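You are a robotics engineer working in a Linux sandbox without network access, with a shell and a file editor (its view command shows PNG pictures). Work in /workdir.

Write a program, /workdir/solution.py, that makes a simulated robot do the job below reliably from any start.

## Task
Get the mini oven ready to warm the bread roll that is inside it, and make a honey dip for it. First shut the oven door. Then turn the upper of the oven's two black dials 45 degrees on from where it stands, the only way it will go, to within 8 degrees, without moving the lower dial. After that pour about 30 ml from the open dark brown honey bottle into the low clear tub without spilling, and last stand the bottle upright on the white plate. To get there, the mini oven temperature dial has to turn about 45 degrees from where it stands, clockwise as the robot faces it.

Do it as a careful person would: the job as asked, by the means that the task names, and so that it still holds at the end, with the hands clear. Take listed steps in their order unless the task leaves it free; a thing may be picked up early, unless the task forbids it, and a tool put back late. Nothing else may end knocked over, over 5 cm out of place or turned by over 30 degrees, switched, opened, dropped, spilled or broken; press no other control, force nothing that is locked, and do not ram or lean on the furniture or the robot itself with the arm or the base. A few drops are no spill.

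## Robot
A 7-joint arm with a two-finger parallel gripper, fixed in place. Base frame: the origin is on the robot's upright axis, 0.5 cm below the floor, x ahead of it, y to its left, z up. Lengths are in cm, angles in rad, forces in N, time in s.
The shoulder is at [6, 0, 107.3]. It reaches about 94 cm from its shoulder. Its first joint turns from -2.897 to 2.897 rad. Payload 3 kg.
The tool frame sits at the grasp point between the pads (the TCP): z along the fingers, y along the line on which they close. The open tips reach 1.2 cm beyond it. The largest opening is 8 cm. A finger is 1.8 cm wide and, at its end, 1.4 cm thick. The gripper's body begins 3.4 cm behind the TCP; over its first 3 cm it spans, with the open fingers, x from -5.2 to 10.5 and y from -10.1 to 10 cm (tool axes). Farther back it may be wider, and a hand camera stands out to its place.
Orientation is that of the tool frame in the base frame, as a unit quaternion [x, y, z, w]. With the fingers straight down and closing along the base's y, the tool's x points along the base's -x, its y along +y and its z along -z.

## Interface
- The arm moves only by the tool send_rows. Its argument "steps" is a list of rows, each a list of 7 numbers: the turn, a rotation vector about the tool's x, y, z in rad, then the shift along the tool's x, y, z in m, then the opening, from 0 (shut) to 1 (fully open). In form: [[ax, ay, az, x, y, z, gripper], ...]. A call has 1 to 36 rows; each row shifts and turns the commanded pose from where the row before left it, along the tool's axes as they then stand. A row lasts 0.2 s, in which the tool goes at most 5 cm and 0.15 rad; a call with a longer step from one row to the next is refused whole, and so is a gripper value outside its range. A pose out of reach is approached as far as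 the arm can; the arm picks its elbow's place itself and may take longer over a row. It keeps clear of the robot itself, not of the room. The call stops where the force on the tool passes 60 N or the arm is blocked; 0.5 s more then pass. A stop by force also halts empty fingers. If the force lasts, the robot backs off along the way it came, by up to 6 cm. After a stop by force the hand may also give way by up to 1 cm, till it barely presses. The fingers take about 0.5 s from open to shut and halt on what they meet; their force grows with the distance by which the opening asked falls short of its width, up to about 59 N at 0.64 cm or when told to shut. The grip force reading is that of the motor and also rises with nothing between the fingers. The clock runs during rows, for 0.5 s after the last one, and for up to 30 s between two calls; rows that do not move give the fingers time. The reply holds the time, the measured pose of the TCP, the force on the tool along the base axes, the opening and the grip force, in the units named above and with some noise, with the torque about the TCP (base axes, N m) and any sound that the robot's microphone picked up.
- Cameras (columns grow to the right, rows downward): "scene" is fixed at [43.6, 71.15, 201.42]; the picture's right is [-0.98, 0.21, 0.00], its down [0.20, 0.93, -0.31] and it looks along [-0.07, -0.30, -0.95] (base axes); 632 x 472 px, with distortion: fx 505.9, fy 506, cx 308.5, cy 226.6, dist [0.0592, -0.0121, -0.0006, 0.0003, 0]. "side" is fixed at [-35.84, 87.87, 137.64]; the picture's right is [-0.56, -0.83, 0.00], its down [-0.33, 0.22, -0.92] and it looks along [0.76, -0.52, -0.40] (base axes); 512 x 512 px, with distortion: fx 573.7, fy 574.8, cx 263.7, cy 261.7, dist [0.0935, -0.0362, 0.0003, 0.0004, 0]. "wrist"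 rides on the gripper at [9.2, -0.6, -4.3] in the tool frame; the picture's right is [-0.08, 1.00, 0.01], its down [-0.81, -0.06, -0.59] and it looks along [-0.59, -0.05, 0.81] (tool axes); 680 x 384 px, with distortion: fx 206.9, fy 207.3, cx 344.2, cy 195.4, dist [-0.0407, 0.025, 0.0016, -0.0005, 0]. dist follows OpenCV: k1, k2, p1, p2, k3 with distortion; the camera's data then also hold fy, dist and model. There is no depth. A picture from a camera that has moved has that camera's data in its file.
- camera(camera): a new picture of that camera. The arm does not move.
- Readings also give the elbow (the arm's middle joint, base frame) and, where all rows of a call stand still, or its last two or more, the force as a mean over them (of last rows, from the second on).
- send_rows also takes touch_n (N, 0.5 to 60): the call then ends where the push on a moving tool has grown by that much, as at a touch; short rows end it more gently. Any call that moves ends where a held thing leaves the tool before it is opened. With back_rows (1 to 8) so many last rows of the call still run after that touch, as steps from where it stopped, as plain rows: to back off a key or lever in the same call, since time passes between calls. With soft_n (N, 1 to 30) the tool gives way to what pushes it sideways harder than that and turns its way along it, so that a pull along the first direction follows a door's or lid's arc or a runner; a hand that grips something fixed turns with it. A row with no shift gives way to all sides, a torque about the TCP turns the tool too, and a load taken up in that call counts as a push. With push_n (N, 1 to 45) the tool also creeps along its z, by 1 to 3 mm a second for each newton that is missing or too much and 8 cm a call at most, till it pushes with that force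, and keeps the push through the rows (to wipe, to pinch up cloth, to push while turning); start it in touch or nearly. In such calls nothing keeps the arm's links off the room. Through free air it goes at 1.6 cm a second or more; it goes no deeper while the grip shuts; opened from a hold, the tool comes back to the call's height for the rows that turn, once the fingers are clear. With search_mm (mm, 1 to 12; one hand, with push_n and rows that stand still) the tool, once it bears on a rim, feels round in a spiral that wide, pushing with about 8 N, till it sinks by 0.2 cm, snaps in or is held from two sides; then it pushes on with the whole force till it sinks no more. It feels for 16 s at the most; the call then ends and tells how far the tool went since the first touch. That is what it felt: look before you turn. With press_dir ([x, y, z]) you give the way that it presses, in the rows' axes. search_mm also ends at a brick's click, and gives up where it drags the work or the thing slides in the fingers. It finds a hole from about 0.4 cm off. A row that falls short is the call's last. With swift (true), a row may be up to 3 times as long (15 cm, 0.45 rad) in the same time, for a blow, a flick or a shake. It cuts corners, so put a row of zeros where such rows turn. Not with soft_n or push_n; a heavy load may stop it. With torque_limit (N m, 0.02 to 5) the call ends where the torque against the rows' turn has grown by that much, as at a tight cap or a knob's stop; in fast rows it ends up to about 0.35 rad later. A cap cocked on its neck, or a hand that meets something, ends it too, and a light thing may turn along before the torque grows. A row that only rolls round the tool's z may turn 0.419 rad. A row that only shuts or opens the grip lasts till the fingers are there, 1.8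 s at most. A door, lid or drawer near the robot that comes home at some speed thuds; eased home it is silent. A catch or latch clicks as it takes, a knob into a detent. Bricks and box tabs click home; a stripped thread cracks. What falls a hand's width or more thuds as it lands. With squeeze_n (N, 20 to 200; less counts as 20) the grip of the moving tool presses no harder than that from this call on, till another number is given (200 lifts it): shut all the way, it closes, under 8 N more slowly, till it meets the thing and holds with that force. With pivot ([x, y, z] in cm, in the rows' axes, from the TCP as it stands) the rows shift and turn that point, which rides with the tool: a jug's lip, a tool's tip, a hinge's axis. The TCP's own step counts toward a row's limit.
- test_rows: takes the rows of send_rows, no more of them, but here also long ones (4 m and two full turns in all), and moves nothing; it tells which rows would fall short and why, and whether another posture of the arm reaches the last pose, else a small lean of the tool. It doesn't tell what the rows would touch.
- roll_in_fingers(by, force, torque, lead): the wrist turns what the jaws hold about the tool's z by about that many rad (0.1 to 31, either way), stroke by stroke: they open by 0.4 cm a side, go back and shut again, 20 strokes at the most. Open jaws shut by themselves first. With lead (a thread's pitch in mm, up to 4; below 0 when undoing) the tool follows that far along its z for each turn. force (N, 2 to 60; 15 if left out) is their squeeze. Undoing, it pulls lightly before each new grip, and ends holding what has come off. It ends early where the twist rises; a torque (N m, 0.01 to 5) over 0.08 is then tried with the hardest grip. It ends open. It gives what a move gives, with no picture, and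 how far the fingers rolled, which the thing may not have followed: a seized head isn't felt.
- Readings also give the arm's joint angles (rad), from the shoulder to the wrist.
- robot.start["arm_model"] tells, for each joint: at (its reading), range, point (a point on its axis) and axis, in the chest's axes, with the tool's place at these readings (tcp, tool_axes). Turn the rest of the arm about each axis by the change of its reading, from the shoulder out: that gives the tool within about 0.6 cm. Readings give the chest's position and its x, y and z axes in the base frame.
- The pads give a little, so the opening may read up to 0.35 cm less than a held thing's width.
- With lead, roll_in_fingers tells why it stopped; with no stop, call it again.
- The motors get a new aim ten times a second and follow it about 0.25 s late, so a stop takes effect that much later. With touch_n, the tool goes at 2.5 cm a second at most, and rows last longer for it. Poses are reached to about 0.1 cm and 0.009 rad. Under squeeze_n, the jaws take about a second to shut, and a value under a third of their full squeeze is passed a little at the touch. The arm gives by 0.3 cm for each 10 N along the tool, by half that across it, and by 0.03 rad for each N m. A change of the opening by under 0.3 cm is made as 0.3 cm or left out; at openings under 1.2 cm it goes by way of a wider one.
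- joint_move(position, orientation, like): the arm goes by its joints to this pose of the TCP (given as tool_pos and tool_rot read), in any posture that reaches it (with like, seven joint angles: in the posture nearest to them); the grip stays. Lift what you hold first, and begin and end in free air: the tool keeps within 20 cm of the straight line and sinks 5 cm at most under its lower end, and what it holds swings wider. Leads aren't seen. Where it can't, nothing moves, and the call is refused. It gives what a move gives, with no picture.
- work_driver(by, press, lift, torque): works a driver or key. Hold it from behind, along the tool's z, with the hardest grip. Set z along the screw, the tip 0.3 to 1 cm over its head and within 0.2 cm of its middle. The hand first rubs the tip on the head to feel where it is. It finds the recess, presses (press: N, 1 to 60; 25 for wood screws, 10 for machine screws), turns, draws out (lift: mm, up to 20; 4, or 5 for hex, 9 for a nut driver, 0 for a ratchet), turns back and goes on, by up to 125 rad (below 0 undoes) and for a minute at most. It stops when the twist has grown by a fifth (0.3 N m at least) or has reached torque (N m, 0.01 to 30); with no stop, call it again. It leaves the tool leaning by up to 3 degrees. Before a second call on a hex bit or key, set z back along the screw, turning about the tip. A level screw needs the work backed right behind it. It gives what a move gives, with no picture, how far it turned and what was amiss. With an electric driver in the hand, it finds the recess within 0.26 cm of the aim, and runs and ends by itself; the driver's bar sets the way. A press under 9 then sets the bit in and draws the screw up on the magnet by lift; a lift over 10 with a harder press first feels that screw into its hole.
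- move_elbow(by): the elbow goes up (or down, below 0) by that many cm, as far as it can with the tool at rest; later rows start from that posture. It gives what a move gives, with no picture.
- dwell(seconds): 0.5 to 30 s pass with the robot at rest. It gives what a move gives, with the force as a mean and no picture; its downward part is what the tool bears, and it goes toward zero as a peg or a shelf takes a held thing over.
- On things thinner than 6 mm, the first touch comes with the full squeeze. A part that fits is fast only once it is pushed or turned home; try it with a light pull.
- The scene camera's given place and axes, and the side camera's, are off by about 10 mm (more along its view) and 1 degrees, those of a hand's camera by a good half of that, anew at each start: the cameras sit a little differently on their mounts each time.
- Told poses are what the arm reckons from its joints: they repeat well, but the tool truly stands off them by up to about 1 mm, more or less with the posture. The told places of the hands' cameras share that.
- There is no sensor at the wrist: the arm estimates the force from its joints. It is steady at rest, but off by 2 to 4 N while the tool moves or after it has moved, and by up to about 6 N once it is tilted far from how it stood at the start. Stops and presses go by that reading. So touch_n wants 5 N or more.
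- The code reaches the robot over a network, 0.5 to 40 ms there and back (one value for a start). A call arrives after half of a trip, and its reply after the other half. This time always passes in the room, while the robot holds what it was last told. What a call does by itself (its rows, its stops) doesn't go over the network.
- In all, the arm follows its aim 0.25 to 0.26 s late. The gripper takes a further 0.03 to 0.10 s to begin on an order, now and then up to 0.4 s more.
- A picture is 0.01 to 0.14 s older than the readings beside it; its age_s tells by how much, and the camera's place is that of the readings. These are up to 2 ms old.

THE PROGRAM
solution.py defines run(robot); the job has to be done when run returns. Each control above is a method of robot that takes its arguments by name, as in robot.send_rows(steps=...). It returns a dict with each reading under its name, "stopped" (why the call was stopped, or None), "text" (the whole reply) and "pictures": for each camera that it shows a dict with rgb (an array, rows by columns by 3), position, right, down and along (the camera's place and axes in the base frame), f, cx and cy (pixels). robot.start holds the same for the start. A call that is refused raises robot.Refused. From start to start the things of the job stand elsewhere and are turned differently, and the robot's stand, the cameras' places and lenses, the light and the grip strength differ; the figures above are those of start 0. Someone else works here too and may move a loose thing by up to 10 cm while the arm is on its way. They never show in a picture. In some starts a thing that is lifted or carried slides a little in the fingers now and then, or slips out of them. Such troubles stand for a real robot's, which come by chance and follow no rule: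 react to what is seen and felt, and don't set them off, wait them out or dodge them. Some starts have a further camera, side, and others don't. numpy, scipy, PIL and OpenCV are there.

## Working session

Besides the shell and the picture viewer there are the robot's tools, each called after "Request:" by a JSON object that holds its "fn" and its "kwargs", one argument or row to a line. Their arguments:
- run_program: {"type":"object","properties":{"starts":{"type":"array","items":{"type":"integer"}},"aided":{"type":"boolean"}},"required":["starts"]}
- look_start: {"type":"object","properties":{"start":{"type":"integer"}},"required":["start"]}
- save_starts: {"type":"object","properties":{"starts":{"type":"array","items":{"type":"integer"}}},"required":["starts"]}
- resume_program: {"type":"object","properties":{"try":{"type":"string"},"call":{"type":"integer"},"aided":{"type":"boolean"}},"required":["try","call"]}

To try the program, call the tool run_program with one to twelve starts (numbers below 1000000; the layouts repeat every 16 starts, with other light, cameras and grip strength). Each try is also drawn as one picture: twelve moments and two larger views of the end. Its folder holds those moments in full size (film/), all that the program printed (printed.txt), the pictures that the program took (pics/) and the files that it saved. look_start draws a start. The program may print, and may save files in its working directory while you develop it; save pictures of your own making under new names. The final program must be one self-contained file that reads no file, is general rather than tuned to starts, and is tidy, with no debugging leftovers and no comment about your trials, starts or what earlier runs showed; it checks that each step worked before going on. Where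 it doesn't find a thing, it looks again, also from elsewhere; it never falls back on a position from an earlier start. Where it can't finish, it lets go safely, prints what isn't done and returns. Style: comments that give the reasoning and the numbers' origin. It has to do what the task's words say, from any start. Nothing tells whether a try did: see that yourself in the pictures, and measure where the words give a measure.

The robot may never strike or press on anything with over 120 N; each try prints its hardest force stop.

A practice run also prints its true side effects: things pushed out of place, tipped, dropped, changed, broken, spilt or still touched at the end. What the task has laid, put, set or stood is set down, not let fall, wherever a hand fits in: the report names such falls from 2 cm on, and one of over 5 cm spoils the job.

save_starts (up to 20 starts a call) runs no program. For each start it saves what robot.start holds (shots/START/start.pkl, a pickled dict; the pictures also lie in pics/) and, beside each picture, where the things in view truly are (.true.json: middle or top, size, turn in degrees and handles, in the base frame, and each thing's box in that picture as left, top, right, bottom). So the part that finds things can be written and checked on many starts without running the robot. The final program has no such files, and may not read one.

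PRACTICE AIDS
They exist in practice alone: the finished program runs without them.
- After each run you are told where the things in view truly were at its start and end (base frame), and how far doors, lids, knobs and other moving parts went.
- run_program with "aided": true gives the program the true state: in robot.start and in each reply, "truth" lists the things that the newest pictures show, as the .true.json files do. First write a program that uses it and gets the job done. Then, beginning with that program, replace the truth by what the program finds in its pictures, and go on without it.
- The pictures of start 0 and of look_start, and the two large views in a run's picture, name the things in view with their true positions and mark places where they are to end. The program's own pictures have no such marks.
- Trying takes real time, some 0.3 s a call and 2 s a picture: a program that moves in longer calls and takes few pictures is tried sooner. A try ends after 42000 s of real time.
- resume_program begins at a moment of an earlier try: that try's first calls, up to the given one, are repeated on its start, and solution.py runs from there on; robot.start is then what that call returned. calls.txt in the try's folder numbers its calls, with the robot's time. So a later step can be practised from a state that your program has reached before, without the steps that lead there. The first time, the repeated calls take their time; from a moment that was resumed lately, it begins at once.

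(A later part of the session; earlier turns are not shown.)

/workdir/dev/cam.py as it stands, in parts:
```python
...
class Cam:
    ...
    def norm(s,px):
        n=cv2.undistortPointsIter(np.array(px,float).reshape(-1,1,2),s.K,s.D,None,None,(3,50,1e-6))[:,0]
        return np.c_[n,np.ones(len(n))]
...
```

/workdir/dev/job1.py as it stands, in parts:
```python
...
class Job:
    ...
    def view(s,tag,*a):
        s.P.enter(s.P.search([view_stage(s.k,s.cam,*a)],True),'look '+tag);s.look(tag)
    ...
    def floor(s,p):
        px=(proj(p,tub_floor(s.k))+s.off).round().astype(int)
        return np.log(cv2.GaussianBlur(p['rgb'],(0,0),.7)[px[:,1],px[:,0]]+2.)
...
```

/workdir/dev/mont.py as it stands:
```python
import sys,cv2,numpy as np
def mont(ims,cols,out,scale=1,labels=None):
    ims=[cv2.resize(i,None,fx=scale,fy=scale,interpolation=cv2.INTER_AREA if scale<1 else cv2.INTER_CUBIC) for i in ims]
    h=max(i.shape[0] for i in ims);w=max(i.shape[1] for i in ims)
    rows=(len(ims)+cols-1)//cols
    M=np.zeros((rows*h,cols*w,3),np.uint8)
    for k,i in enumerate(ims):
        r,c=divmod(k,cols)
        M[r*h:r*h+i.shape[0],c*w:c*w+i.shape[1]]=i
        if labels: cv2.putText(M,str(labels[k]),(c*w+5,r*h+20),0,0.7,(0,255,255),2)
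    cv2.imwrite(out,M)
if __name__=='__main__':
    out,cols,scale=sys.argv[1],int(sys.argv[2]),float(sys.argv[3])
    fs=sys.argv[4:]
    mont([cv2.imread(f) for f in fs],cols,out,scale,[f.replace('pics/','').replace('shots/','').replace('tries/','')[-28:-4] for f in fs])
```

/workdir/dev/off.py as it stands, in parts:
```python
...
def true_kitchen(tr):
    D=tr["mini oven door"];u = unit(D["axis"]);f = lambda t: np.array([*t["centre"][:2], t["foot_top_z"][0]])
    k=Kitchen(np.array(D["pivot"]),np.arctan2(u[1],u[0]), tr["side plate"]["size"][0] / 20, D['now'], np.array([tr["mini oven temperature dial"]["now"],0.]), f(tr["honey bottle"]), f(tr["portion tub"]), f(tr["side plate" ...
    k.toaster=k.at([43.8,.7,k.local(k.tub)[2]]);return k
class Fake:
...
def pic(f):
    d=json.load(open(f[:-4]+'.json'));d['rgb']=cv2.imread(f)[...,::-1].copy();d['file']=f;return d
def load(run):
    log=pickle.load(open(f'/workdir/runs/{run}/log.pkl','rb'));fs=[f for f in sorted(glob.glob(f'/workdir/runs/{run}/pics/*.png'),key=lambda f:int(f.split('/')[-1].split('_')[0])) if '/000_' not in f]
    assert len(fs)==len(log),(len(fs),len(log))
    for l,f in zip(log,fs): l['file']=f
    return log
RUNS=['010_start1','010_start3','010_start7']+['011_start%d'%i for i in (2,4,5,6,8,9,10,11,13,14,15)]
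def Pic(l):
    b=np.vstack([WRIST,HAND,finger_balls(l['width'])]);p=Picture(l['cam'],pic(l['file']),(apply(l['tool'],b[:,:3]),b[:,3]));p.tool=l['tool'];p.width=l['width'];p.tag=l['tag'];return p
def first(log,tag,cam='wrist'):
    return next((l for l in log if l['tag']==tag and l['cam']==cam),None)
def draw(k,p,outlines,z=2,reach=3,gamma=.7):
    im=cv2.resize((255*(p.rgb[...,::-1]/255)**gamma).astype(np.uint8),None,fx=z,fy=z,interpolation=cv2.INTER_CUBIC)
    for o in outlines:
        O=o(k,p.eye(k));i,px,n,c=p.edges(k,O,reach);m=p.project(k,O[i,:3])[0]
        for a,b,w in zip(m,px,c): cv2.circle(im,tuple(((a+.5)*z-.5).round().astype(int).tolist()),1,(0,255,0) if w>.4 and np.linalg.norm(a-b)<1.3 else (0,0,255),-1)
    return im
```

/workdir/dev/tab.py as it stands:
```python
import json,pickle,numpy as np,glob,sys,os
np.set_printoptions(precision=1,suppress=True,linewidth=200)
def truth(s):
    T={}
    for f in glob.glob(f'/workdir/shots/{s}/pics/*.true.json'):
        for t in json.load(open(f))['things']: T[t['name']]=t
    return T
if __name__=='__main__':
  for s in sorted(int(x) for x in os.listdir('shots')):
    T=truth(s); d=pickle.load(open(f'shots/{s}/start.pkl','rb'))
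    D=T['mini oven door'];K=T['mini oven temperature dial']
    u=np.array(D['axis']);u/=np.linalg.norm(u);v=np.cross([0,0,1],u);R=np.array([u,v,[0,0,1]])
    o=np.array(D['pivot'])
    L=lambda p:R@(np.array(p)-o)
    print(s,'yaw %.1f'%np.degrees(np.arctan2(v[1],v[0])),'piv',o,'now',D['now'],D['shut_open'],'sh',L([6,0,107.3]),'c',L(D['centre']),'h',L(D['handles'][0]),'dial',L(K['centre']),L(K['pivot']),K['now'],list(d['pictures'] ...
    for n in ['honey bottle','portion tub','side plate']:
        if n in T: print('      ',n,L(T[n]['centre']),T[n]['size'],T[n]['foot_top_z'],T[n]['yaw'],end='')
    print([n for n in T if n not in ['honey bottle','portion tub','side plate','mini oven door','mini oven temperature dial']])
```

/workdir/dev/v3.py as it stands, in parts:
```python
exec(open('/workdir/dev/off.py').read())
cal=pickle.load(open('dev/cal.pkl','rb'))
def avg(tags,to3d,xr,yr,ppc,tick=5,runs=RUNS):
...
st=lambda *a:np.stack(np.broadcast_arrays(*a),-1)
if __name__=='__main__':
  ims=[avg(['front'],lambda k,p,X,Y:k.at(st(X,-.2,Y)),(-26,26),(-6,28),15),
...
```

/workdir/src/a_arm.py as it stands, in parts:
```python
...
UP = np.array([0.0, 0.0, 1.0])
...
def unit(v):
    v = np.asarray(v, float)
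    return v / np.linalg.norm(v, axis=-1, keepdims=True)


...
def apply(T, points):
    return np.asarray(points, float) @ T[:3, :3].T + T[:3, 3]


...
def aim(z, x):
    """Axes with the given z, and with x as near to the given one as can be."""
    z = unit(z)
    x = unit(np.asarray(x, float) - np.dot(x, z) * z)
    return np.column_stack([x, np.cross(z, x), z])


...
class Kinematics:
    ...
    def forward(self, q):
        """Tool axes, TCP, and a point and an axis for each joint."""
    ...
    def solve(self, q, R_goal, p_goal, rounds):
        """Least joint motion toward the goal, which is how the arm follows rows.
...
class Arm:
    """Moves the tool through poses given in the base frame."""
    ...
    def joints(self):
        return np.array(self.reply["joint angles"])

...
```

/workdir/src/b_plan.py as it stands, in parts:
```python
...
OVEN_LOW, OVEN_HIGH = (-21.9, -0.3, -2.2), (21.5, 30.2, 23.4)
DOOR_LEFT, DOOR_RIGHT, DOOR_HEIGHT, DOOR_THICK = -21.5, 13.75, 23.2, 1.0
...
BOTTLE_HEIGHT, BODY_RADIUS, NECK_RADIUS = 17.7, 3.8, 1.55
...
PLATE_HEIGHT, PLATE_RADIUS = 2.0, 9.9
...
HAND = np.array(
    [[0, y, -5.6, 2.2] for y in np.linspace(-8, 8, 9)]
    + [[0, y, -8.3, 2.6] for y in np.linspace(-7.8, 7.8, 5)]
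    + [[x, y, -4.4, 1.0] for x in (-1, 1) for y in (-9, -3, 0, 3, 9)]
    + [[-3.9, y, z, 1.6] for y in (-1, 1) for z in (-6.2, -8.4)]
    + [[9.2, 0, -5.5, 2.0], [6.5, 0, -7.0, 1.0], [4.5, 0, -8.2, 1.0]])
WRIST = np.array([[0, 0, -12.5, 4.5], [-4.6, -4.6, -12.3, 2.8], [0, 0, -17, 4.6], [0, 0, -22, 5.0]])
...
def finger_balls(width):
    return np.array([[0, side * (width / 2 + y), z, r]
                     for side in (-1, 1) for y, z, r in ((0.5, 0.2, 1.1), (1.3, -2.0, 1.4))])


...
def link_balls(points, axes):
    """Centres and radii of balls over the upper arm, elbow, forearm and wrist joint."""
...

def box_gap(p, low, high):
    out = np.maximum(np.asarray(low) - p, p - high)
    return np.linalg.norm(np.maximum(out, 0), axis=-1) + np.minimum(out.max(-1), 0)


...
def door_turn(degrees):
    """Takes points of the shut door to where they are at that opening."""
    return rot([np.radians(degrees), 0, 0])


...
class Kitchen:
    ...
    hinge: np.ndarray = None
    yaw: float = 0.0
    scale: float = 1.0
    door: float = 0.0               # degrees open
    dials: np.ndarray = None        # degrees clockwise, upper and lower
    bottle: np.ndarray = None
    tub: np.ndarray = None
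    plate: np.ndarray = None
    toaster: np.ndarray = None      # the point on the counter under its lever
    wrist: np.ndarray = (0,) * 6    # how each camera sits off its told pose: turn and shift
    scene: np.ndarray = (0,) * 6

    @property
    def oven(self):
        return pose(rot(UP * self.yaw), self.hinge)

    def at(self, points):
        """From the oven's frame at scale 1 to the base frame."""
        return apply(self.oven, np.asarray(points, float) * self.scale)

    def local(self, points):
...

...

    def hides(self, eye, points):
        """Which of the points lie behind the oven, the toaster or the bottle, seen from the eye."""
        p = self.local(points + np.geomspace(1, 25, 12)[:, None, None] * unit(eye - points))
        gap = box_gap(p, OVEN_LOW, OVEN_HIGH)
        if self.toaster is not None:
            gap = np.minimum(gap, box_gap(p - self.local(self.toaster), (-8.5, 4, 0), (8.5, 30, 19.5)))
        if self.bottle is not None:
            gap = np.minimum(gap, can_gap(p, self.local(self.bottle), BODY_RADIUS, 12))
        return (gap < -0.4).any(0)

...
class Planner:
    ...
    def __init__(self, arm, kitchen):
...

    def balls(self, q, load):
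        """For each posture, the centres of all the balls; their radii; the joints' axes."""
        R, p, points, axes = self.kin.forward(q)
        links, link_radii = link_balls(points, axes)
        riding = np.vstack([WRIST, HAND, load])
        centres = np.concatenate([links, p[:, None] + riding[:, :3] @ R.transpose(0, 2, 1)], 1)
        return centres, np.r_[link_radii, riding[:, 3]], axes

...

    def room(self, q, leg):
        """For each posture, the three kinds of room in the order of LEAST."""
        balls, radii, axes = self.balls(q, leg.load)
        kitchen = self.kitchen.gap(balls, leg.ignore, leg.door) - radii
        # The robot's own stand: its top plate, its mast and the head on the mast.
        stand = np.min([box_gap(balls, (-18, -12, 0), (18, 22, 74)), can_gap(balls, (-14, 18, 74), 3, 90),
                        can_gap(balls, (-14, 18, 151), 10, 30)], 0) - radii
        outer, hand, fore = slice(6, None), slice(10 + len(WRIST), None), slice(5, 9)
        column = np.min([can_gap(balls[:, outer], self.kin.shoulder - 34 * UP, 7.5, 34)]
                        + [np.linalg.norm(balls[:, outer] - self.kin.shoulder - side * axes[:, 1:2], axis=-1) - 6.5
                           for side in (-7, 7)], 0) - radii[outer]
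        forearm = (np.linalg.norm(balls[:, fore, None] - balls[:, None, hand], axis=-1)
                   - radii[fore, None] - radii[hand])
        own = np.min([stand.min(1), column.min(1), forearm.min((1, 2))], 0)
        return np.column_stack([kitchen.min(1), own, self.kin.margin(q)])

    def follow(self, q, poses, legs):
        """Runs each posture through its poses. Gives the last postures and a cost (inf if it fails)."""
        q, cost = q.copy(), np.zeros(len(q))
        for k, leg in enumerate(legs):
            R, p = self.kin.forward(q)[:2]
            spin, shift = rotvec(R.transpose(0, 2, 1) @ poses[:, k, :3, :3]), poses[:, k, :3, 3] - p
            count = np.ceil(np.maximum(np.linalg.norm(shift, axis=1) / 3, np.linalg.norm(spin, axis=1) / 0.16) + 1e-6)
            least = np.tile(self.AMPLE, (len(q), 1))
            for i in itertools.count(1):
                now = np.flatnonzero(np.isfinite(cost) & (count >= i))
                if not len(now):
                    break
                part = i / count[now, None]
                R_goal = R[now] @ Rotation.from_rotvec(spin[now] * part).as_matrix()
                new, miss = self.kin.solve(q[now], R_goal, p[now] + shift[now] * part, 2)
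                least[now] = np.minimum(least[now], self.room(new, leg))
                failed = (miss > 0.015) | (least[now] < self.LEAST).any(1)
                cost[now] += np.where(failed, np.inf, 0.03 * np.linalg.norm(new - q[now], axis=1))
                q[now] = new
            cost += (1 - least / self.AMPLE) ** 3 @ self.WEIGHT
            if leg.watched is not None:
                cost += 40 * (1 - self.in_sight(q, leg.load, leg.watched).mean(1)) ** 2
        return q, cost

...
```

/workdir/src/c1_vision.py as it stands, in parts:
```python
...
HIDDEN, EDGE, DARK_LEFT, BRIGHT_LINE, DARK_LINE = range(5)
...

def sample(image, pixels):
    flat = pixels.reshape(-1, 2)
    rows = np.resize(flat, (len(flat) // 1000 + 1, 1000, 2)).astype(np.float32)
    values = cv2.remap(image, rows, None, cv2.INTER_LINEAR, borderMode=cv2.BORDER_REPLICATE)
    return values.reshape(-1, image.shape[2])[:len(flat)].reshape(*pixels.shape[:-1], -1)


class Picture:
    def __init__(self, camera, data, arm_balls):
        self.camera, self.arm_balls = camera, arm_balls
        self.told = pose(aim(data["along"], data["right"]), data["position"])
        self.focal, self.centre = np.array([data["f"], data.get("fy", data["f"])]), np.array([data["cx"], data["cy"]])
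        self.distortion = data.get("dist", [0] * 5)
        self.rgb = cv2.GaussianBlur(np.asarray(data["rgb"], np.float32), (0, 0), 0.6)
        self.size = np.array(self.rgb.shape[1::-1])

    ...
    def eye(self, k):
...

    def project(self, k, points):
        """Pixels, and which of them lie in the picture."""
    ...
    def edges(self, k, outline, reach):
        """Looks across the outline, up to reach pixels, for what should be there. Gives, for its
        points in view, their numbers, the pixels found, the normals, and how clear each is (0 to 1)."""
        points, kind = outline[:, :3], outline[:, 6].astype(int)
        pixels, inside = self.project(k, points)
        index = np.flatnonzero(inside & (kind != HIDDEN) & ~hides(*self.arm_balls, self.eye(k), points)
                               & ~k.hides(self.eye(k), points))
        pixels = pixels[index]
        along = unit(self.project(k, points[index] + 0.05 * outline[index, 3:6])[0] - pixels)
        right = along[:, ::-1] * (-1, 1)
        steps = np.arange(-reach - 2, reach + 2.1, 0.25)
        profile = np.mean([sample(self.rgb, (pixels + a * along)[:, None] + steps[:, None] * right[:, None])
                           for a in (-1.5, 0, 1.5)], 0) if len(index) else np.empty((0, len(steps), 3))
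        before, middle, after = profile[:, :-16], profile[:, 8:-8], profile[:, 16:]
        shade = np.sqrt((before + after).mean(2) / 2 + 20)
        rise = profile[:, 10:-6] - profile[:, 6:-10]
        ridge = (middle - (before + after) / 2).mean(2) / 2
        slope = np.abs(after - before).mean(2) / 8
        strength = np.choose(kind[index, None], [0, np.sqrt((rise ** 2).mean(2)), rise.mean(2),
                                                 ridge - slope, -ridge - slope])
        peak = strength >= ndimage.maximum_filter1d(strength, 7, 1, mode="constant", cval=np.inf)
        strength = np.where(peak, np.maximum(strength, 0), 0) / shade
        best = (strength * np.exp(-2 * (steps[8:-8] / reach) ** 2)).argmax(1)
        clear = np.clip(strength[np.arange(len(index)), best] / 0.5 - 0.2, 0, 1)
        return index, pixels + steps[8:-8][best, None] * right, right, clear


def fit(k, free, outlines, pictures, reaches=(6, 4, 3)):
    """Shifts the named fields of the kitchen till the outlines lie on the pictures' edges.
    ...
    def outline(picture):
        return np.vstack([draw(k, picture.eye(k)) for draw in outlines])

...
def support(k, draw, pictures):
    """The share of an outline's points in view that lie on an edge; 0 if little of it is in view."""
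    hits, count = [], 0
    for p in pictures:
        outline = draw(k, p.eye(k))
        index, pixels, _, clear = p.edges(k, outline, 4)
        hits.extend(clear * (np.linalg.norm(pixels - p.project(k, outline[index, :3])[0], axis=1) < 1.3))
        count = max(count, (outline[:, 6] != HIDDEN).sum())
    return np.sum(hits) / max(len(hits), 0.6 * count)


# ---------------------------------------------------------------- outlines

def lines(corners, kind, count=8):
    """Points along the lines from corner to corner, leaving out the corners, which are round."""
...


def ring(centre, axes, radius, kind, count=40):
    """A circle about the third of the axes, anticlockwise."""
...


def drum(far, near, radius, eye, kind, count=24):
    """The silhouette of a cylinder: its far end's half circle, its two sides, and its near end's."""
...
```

View /workdir/viz/a.png

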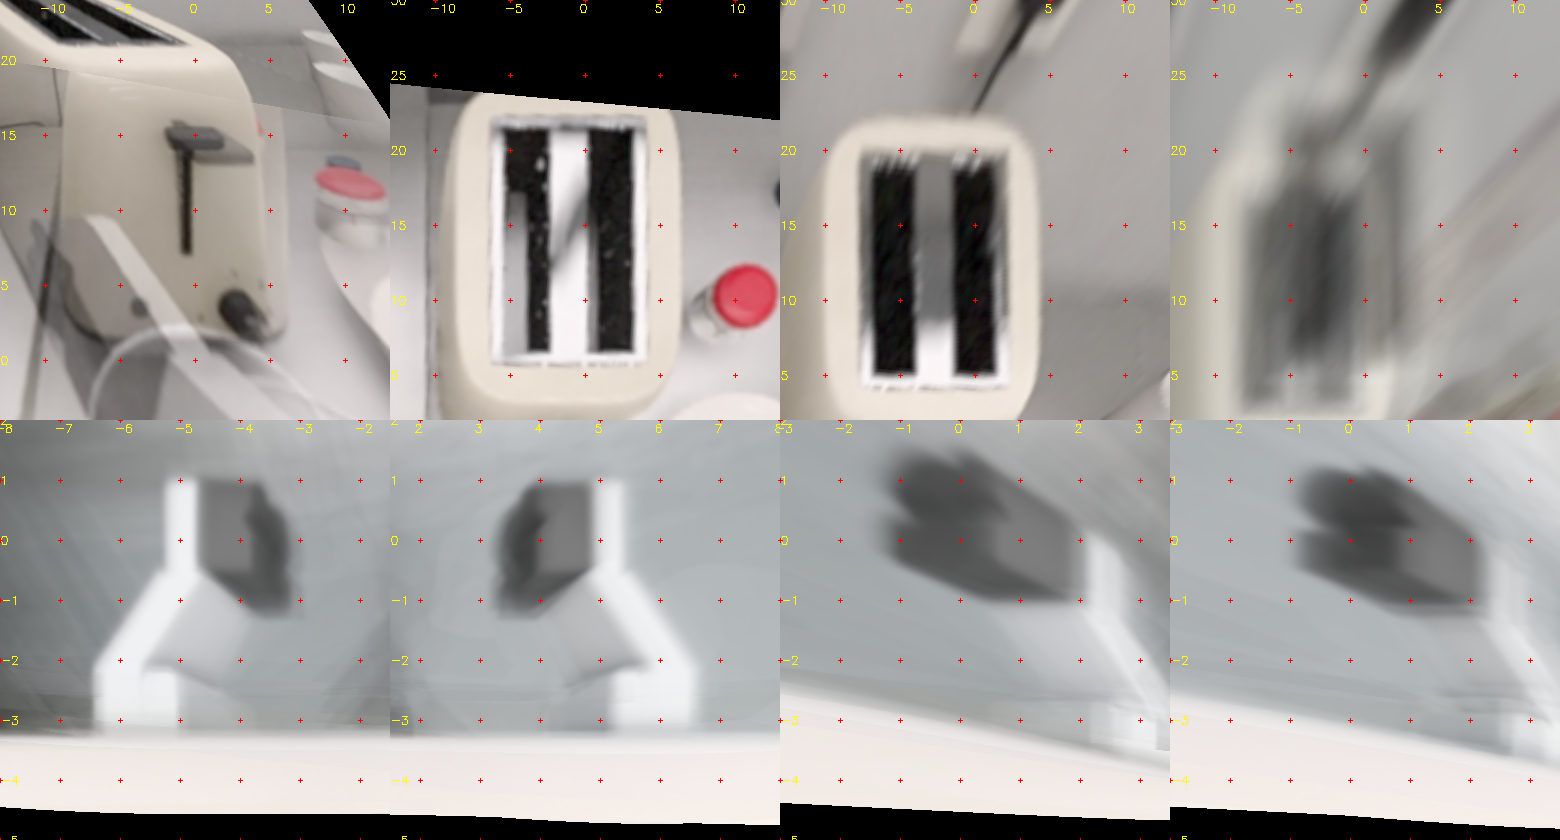

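```bash
cd /workdir && cat > dev/v5.py <<'EOF'
# per-line refinement in the oven frame
exec(open('/workdir/dev/off.py').read())
cal=pickle.load(open('dev/cal.pkl','rb'))
D=[]
for run in RUNS:
    log=load(run)
    for t in ('top','tub','front','shut','high','placed','dial0'):
        l=first(log,t)
        if l:
            k=true_kitchen(l['truth']);k.wrist=cal[run];D.append((k,Pic(l)))
def refine(name,a,b,kind,to3d,sel=lambda k,p:True,prior=1.):
    a,b=np.array(a,float),np.array(b,float);d=unit(b-a);B=aim(d,np.eye(3)[np.abs(d).argmin()])[:,:2].T;x=np.zeros(2)
    for reach in (6,4,3,3):
        J=[];R=[];W=[];T=[]
        for k,p in D:
            if not sel(k,p): continue
            O=lambda x:lines(to3d(k,p,np.array([a,b])+x@B),kind)
            i,px,n,c=p.edges(k,O(x),reach);f=lambda x:((p.project(k,O(x)[i,:3])[0]-px)*n).sum(1)
            R.append(f(x));J.append(np.column_stack([(f(x+.01*e)-f(x))/.01 for e in np.eye(2)]));W.append(c);T+=[p.tag]*len(c)
        J,R,W,T=np.vstack(J),np.concatenate(R),np.concatenate(W),np.array(T);s=np.zeros(2)
        for tol in np.geomspace(reach,reach/4,10):
            w=W/(1+((R+J@s)/tol)**2)**2;s=-np.linalg.solve(J.T*w@J+prior*50*np.eye(2),J.T@(w*R)+prior*50*x)
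        x=x+s
    r=R+J@s;g=W*(np.abs(r)<1)
    print('%-9s'%name,a+x@B,b+x@B,' '.join('%s %d/%+.1f'%(t[:3],100*g[T==t].mean(),np.average(r[T==t],weights=w[T==t]+1e-9)) for t in dict.fromkeys(T)))
ov=lambda k,p,P:k.at(P);dr=lambda k,p,P:k.at(P@door_turn(k.door).T)
op=lambda k,p:k.door>40;sh=lambda k,p:k.door<40
if __name__=='__main__':
  refine('topfront',(-21,1,23.2),(13,1,23.2),EDGE,ov,op)
  refine('leftfront',(-21.7,1,1),(-21.7,1,23),EDGE,ov,op)
  refine('topleft',(-21.7,1,23.2),(-21.7,30,23.2),EDGE,ov)
  refine('topright',(21.7,0,23.2),(21.7,30,23.2),EDGE,ov)
  refine('topback',(-21.7,30.2,23.2),(21.7,30.2,23.2),EDGE,ov)
  refine('seam',(13.2,1,23.2),(13.2,30,23.2),EDGE,ov)
  refine('panright',(21.7,-.2,0),(21.7,-.2,23),EDGE,ov)
  refine('panleft',(14.4,-.2,0),(14.4,-.2,23),DARK_LEFT,ov)
  refine('panbot',(14.4,-.2,-.6),(21.7,-.2,-.6),EDGE,ov)
  refine('pantop',(21.7,-.2,23.2),(14.4,-.2,23.2),DARK_LEFT,ov)
  refine('cavtop',(12,1,21.5),(-19,1,21.5),DARK_LEFT,ov,op)
  refine('cavleft',(-19.8,1,21),(-19.8,1,3),DARK_LEFT,ov,op)
  refine('o left',(-21.5,.5,0),(-21.5,.5,23.2),DARK_LEFT,dr,op)
  refine('o top',(-21.5,.5,23.2),(13.9,.5,23.2),DARK_LEFT,dr,op)
  refine('o right',(13.9,.5,23.2),(13.9,.5,0),DARK_LEFT,dr,op)
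  refine('o wright',(11,.5,3.5),(11,.5,20.5),EDGE,dr,op)
  refine('o wleft',(-18.5,.5,3.5),(-18.5,.5,20.5),EDGE,dr,op)
  refine('o wtop',(-18.5,.5,20.5),(11,.5,20.5),EDGE,dr,op)
  refine('o wbot',(-18.5,.5,3.5),(11,.5,3.5),EDGE,dr,op)
  refine('s left',(-21.5,0,23.2),(-21.5,0,0),DARK_LEFT,dr,sh)
  refine('s top',(13.9,0,23.2),(-21.5,0,23.2),DARK_LEFT,dr,sh)
  refine('s bot',(-21.5,-.3,0),(13.9,-.3,0),DARK_LEFT,dr,sh)
  refine('s wright',(11,0,20.5),(11,0,3.5),DARK_LEFT,dr,sh)
  refine('s wbot',(11,0,3.5),(-18.5,0,3.5),DARK_LEFT,dr,sh)
  for s in (-1,1):
    fg=lambda k,p,P:apply(p.tool,(P+(0,p.width/2,0))*(1,s,1));sel=lambda k,p:p.width>7.5
    for nm,a,b in (('pad',(.9,.8,-.5),(.9,.8,1)),('out',(.9,1.33,-.5),(.9,1.33,1)),('slant',(.9,1.33,-.5),(.9,2.5,-2.1)),('tip',(.9,0,1),(.9,.8,1)),('heel',(.9,.8,-.5),(-.8,.8,-.5)),('inner',(-.9,0,-.5),(-.9,0,.9))): refine(nm,a,b,EDGE,fg,sel,30)
EOF
python dev/v5.py | sed 's/  */ /g'
```

```text
topfront [-21. 0.89 23.34] [13. 0.89 23.34] top 82/-0.0 fro 82/+0.0
leftfront [-21.7 1. 1. ] [-21.7 1. 23. ] 
topleft [-20.92 1. 23.34] [-20.92 30. 23.34] top 48/-0.1 fro 64/-0.0 shu 52/+0.1 hig 39/+0.2 pla 44/-0.3 dia 21/+0.6
topright [21.92 0. 23.35] [21.92 30. 23.35] top 82/-0.1 fro 74/+0.1 shu 80/+0.1 hig 69/+0.1 pla 53/-0.0 dia 78/-0.1 tub 26/-0.2
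topback [-21.7 30.47 23.77] [21.7 30.47 23.77] fro 66/+0.0 shu 50/+0.1 hig 24/+0.3 pla 41/+0.0 dia 83/-0.1 top 4/-0.0
seam [13.18 1. 23.48] [13.18 30. 23.48] top 67/-0.1 fro 96/+0.0 shu 99/-0.1 hig 78/-0.0 pla 63/+0.0 dia 99/+0.1
panright [21.9 -0.13 0. ] [21.9 -0.13 23. ] top 58/-0.0 tub 58/+0.0 fro 71/+0.1 shu 82/-0.0 hig 62/-0.1 pla 60/+0.0 dia 72/-0.1
panleft [14.61 -0.15 0. ] [14.61 -0.15 23. ] top 10/+0.1 tub 38/+0.1 fro 84/+0.0 shu 90/-0.0 hig 77/+0.1 pla 69/+0.1 dia 79/-0.1
panbot [14.4 -0.17 -0.62] [21.7 -0.17 -0.62] top 59/-0.0 tub 66/-0.1 fro 86/-0.0 shu 68/+0.0 hig 45/+0.1 pla 64/-0.1 dia 75/+0.1
pantop [21.7 -0.13 23.22] [14.4 -0.13 23.22] top 70/+0.1 fro 85/+0.2 shu 67/+0.0 hig 52/-0.1 pla 70/-0.1 dia 89/-0.0 tub 100/-0.8
cavtop [12. 1. 21.5] [-19. 1. 21.5] 
cavleft [-19.8 1. 21. ] [-19.8 1. 3. ] 
o left [-21.45 0.42 0. ] [-21.45 0.42 23.2 ] top 89/+0.0 fro 93/-0.0
o top [-21.5 0.1 23.44] [13.9 0.1 23.44] top 83/+0.1 tub 55/+0.2 fro 87/-0.2
o right [13.85 0.51 23.2 ] [13.85 0.51 0. ] top 6/-1.1 tub 64/+0.0 fro 89/+0.1
o wright [10.64 -0.18 3.5 ] [10.64 -0.18 20.5 ] top 74/-0.1 tub 59/+0.2 fro 82/-0.1
o wleft [-18.77 0.74 3.5 ] [-18.77 0.74 20.5 ] top 73/-0.1 fro 62/-0.0
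o wtop [-18.5 0.69 20.63] [11. 0.69 20.63] top 67/-0.1 tub 37/-0.1 fro 30/+0.2
o wbot [-18.5 1.07 3.44] [11. 1.07 3.44] top 55/-0.3 tub 35/+0.3 fro 38/+0.4
s left [-21.59 -0.34 23.2 ] [-21.59 -0.34 0. ] shu 63/-0.1 hig 62/-0.0 pla 87/-0.0 dia 32/+0.1
s top [13.9 -0.54 23.23] [-21.5 -0.54 23.23] shu 78/-0.0 hig 73/+0.0 pla 69/+0.1 dia 82/-0.1
s bot [-21.5 -0.45 -0.09] [13.9 -0.45 -0.09] shu 63/-0.1 hig 66/-0.0 pla 78/-0.0 dia 7/+0.1
s wright [10.58 0.26 20.5 ] [10.58 0.26 3.5 ] shu 89/+0.0 hig 78/-0.2 pla 56/-0.2 dia 69/+0.1
s wbot [11. 0.1 3.81] [-18.5 0.1 3.81] shu 63/-0.1 hig 53/+0.1 pla 56/+0.0 dia 47/-0.1
pad [ 0.9 0.8 -0.5] [0.9 0.8 1. ] top 0/-1.9 tub 0/-1.6 fro 0/-1.4 shu 0/-1.6 dia 0/-2.1
out [ 0.84 1.29 -0.5 ] [0.84 1.29 1. ] top 66/+0.1 tub 69/-0.0 fro 45/-0.0 shu 65/-0.1 dia 72/-0.0
slant [ 0.9 1.34 -0.49] [ 0.9 2.51 -2.09] top 57/-0.0 tub 60/-0.0 fro 57/+0.1 shu 50/+0.1 dia 61/-0.2
tip [0.9 0. 1. ] [0.9 0.8 1. ] top 48/-0.0 tub 46/+0.0 fro 30/+0.1 shu 51/-0.1 dia 53/+0.1
heel [ 0.9 0.8 -0.5] [-0.8 0.8 -0.5] 
inner [-0.94 -0.08 -0.5 ] [-0.94 -0.08 0.9 ] top 66/-0.2 tub 59/-0.2 fro 43/-0.2 shu 66/-0.1 dia 52/-0.2
pad [ 0.92 0.83 -0.5 ] [0.92 0.83 1. ] top 50/-0.1 tub 29/-0.2 fro 28/-0.1 shu 36/-0.1 dia 41/-0.1
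out [ 0.92 1.36 -0.5 ] [0.92 1.36 1. ] top 46/+0.1 tub 33/-0.2 fro 43/+0.0 shu 47/+0.1 dia 42/-0.1
slant [ 0.94 1.37 -0.47] [ 0.94 2.54 -2.07] top 39/-0.0 tub 30/+0.1 fro 32/+0.1 shu 33/+0.0 dia 30/-0.0
tip [0.89 0. 0.99] [0.89 0.8 0.99] top 50/-0.0 tub 50/-0.1 fro 46/-0.1 shu 51/+0.1 dia 41/-0.1
heel [ 0.9 0.8 -0.5] [-0.8 0.8 -0.5] 
inner [-0.9 0. -0.5] [-0.9 0. 0.9] 
```

```bash
cd /workdir && python - <<'EOF'
s=open('src/c1_vision.py').read()
a=s.index('def hides');b=s.index('def sample')
s=s[:a]+s[b:]
s=s.replace('''    def __init__(self, camera, data, arm_balls):
        self.camera, self.arm_balls = camera, arm_balls
''','''    def __init__(self, camera, data, arm):
        self.camera, self.tool, self.width = camera, arm.tool, arm.width
        self.arm_balls = arm_balls(arm.kin, arm.joints, finger_balls(arm.width))[:2]
''')
s=s.replace("~hides(*self.arm_balls, self.eye(k), points)\n","in_sight(*self.arm_balls, self.eye(k), points)[0]\n")
s=s.replace("draw(k, picture.eye(k))","draw(k, picture)").replace("draw(k, p.eye(k))","draw(k, p)")
s=s.replace('''# ---------------------------------------------------------------- outlines''','''def likely_places(k, name, draw, places, pictures, spacing, count):
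    """Tries a thing's outline at all the places, which lie about spacing cm apart.
    Gives (score, place) for the best few that are well apart."""
    middle = places.mean(0)
    trial, scores = replace(k, **{name: middle}), np.zeros(len(places))
    for p in pictures:
        outline = draw(trial, p)
        outline = outline[outline[:, 6] != HIDDEN]
        grain = p.grain(max(1, 0.5 * spacing * p.focal[0] / np.linalg.norm(p.eye(k) - middle)))
        for part in np.array_split(np.arange(len(places)), len(places) // 500 + 1):
            points = outline[:, :3] + places[part, None] - middle
            pixels, inside = p.project(k, points)
            x, y = np.moveaxis(p.project(k, points + 0.05 * outline[:, 3:6])[0] - pixels, -1, 0)
            cos, sin = np.moveaxis(sample(grain, pixels), -1, 0)
            scores[part] += (inside * (cos * (x * x - y * y) + sin * 2 * x * y) / (x * x + y * y + 1e-9)).mean(1)
    best = []
    while len(best) < count and scores.max() > 0:
        best.append((scores.max(), places[scores.argmax()]))
        scores[np.linalg.norm(places - best[-1][1], axis=1) < 3 * spacing] = 0
    return best


def grid(*ranges):
    """All points with their coordinates from the given (first, last, step)."""
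    axes = [np.arange(first, last + step / 2, step) for first, last, step in ranges]
    return np.stack(np.meshgrid(*axes), -1).reshape(-1, len(axes))


# ---------------------------------------------------------------- outlines''')
open('src/c1_vision.py','w').write(s)

s=open('src/b_plan.py').read()
a=s.index('    def balls(self');b=s.index('    def room(self')
s=s[:a]+s[b:]
s=s.replace('''def box_gap(''','''def arm_balls(kin, q, load):
    """For each posture, the centres of all the balls; their radii; the joints' axes."""
    R, p, points, axes = kin.forward(q)
    links, link_radii = link_balls(points, axes)
    riding = np.vstack([WRIST, HAND, load])
    centres = np.concatenate([links, p[:, None] + riding[:, :3] @ R.transpose(0, 2, 1)], 1)
    return centres, np.r_[link_radii, riding[:, 3]], axes


def in_sight(centres, radii, eye, points):
    """For each posture, which of the points its balls leave in view. Balls right at the eye
    are the camera itself, and those right at a point are the thing that is looked at."""
    along = (centres - eye) @ unit(points - eye).T
    aside = ((centres - eye) ** 2).sum(-1)[..., None] - along ** 2
    between = (along > 4) & (along < np.linalg.norm(points - eye, axis=1) - 2.5)
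    return ~(between & (aside < radii[:, None] ** 2)).any(1)


def box_gap(''')
s=s.replace("self.balls(q, leg.load)","arm_balls(self.kin, q, leg.load)")
s=s.replace("                cost += 40 * (1 - self.in_sight(q, leg.load, leg.watched).mean(1)) ** 2","                seen = in_sight(*arm_balls(self.kin, q, leg.load)[:2], self.eye, leg.watched)\n                cost += 40 * (1 - seen.mean(1)) ** 2")
s=s.replace("    toaster: np.ndarray = None      # the point on the counter under its lever\n","    toaster: np.ndarray = None\n    toaster_size: np.ndarray = (1, 1, 1)\n")
s=s.replace('''        gap = box_gap(p, OVEN_LOW, OVEN_HIGH)
''','''        gap = box_gap(p, np.add(OVEN_LOW, (0, DOOR_THICK, 0)), OVEN_HIGH)
''').replace("box_gap(p - self.local(self.toaster), (-8.5, 4, 0), (8.5, 30, 19.5))","box_gap((p - self.local(self.toaster)) / self.toaster_size, (-7.5, -12, 0), (7.5, 12, 18))")
open('src/b_plan.py','w').write(s)

s=open('dev/off.py').read()
s=s.replace("k.toaster=k.at([43.8,.7,k.local(k.tub)[2]])","k.toaster=k.at([43.3,16.2,k.local(k.tub)[2]])")
a=s.index("    b=np.vstack([WRIST");b=s.index("def first")
s=s[:a]+'''    n=int(l['file'].split('start')[1].split('/')[0]);arm=Arm(Fake(n if os.path.exists(f'/workdir/shots/{n}') else n%16));T=l['tool']
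    q=np.array(l['joints']) if 'joints' in l else arm.kin.solve(arm.joints[None],T[None,:3,:3],T[None,:3,3],60)[0][0]
    arm.reply=dict(arm.reply,**{"joint angles":list(q),"tool_pos":T[:3,3],"tool_rot":Rotation.from_matrix(T[:3,:3]).as_quat(),'width':l['width']})
    p=Picture(l['cam'],pic(l['file']),arm);p.tag=l['tag']
    if 'joints' not in l: b=np.vstack([WRIST,HAND,finger_balls(l['width'])]);p.arm_balls=(apply(T,b[:,:3])[None],b[:,3])
    return p
import os
'''+s[b:].replace("o(k,p.eye(k))","o(k,p)")
open('dev/off.py','w').write(s)
EOF
cat > src/c2_outlines.py <<'EOF'


# The oven's edges that show in any light: of its top, the seam in the top, and the dials' panel.
OVEN_EDGES = (([(13, 0.9, 23.35), (-20.9, 0.9, 23.35), (-20.9, 30.5, 23.35)], EDGE),
              ([(-20.9, 30.5, 23.75), (21.9, 30.5, 23.75)], EDGE),
              ([(13.2, 1, 23.5), (13.2, 30.5, 23.5)], EDGE),
              ([(21.9, 30.5, 23.35), (21.9, -0.15, 23.35), (21.9, -0.15, -0.6), (14.6, -0.15, -0.6)], EDGE),
              ([(14.6, -0.15, -0.6), (14.6, -0.15, 23.2)], DARK_LEFT),
              ([(21.9, -0.15, 23.2), (14.6, -0.15, 23.2)], DARK_LEFT))
# The black frame of the shut door and its window, on the inner and on the outer face.
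DOOR_INSIDE = (([(-21.45, 0.4, 0), (-21.45, 0.3, 23.35), (13.85, 0.3, 23.35), (13.85, 0.4, 0)], DARK_LEFT),
               ([(10.7, 0.8, 3.45), (-18.75, 0.8, 3.45), (-18.75, 0.7, 20.6), (10.7, 0.7, 20.6)], EDGE),
               ([(10.65, -0.1, 3.45), (10.65, -0.1, 20.6)], EDGE))
DOOR_OUTSIDE = (([(13.85, -0.5, 23.25), (-21.6, -0.5, 23.25), (-21.6, -0.4, -0.1), (13.85, -0.4, -0.1)], DARK_LEFT),
                ([(10.6, 0.2, 20.6), (10.6, 0.2, 3.8), (-18.5, 0.2, 3.8)], DARK_LEFT))


def oven_outline(k, picture):
    return np.vstack([lines(k.at(corners), kind) for corners, kind in OVEN_EDGES])


def door_outline(k, picture):
    turn = door_turn(k.door)
    side = (k.local(picture.eye(k)) @ turn)[1]
    return np.vstack([lines(k.at(corners @ turn.T), kind if seen else HIDDEN)
                      for edges, seen in ((DOOR_INSIDE, side > 3), (DOOR_OUTSIDE, side < -3))
                      for corners, kind in edges])


def oven_with_door(k, picture):
    return np.vstack([oven_outline(k, picture), door_outline(k, picture)])


def finger_outline(k, picture):
    """The fingers' backs and tips, and the seam beside each black pad."""
    edges = ([(0.9, 2.52, -2.08), (0.9, 1.35, -0.48), (0.9, 1.33, 1.0), (0.9, 0.1, 1.0)],
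             [(0.9, 0.81, -0.5), (0.9, 0.81, 1.0)])
    return np.vstack([lines(apply(picture.tool, np.add(corners, (0, picture.width / 2, 0)) * (1, side, 1)), EDGE, 4)
                      for side in (-1, 1) for corners in edges])


def toaster_outline(k, picture):
    """Its two black slots, the lever's slit, and the dark plinth's front and left side."""
    def slot(left, right):
        return [(left, -7.8, 18.8), (right, -7.8, 18.8), (right, 7.8, 18.8), (left, 7.8, 18.8), (left, -7.8, 18.8)]

    edges = ((slot(-4.4, -1.3), DARK_LEFT), (slot(1.3, 4.4), DARK_LEFT),
             ([(0, -13.3, 6), (0, -13.3, 13)], DARK_LINE),
             ([(5, -13.3, 1), (-5, -13.3, 1)], DARK_LEFT), ([(-8, -10, 1), (-8, 10, 1)], DARK_LEFT))
    return np.vstack([lines(k.at(k.local(k.toaster) + np.multiply(corners, k.toaster_size)), kind, 6)
                      for corners, kind in edges])


def tub_outline(k, picture):
    """Its white rim, and the fainter rim of its floor."""
    return np.vstack([ring(k.tub + 5.9 * k.scale * UP, np.eye(3), 4.85 * k.scale, BRIGHT_LINE),
                      ring(k.tub + 0.2 * k.scale * UP, np.eye(3), 3.8 * k.scale, EDGE, 20)])


def plate_outline(k, picture):
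    return ring(k.plate + 1.85 * k.scale * UP, np.eye(3), PLATE_RADIUS * k.scale, EDGE)


def bottle_outline(k, picture):
    foot, shoulder, collar, lip = k.bottle + np.outer((0.4, 11.9, 15.3, BOTTLE_HEIGHT), UP) * k.scale
    neck = drum(collar, lip, NECK_RADIUS * k.scale, picture.eye(k), EDGE, 12)
    return np.vstack([drum(foot, shoulder, 3.7 * k.scale, picture.eye(k), EDGE), neck[12:]])
EOF
cat > dev/v6.py <<'EOF'
# toaster fits
exec(open('/workdir/dev/off.py').read())
cal=pickle.load(open('dev/cal.pkl','rb'));ims=[];out={}
for run in RUNS:
    log=load(run);k=true_kitchen(log[1]['truth']);k.wrist=cal[run];z=k.local(k.tub)[2];t=time.time()
    ps=[Pic(l) for l in (first(log,t) for t in ('top','tub','front','shut')) if l]
    c=[(*b,s) for s in np.arange(.9,1.35,.04) for b in likely_places(replace(k,toaster_size=np.full(3,s)),'toaster',toaster_outline,k.at(grid((34,56,1),(8,28,1),(z,z,1))),ps,1,1)]
    sc,k.toaster,s=max(c,key=lambda c:c[0]);k.toaster_size=np.full(3,s)
    fit(k,dict(toaster=(1,1,0),toaster_size=.05),[toaster_outline],ps)
    print(run,round(sc,2),round(s,2),k.local(k.toaster),k.toaster_size,round(support(k,toaster_outline,ps),2),round(time.time()-t,1));out[run]=(k.toaster,k.toaster_size)
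    if run in (RUNS[2],RUNS[8],RUNS[10]): ims+=[draw(k,ps[1],[toaster_outline])[:400,300:800],draw(k,ps[3],[toaster_outline])[100:500,700:1200]]
mont(ims[::2]+ims[1::2],3,'viz/a.png');pickle.dump(out,open('dev/toast.pkl','wb'))
EOF
python dev/v6.py
```

```text
010_start1 2.34 1.06 [44.22 16.9  -4.6 ] [1.06 1.09 1.02] 0.76 1.3
010_start3 2.31 0.98 [43.49 14.66  1.8 ] [1.03 0.93 0.97] 0.74 1.3
010_start7 2.87 1.1 [43.59 16.95  1.75] [1.17 1.06 1.08] 0.72 1.3
011_start2 2.69 1.06 [43.54 17.04  1.7 ] [0.98 1.01 1.06] 0.75 1.2
011_start4 2.1 1.02 [43.34 16.35 -5.1 ] [1.01 1.06 1.02] 0.72 1.2
011_start5 2.45 0.98 [43.45 16.31  0.72] [1.04 1.01 0.95] 0.81 1.2
011_start6 2.23 0.98 [44.51 17.23  1.74] [1.   1.05 0.95] 0.71 1.2
011_start8 2.2 1.02 [43.43 16.2   1.64] [1.   1.07 1.  ] 0.71 1.3
011_start9 2.38 1.06 [44.63 17.96  1.8 ] [1.07 1.03 1.07] 0.71 1.3
011_start10 2.48 0.98 [43.34 16.21 -0.51] [1.02 1.   0.95] 0.7 1.2
011_start11 2.46 0.94 [43.54 16.16  1.65] [0.96 0.97 0.93] 0.75 1.2
011_start13 2.2 0.98 [43.43 14.74  1.76] [0.99 0.95 0.97] 0.68 1.2
011_start14 2.57 1.06 [43.52 16.4   1.73] [1.09 1.02 1.06] 0.77 1.2
011_start15 2.21 0.98 [43.32 16.22 -5.89] [1.05 0.98 0.98] 0.67 1.3
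```

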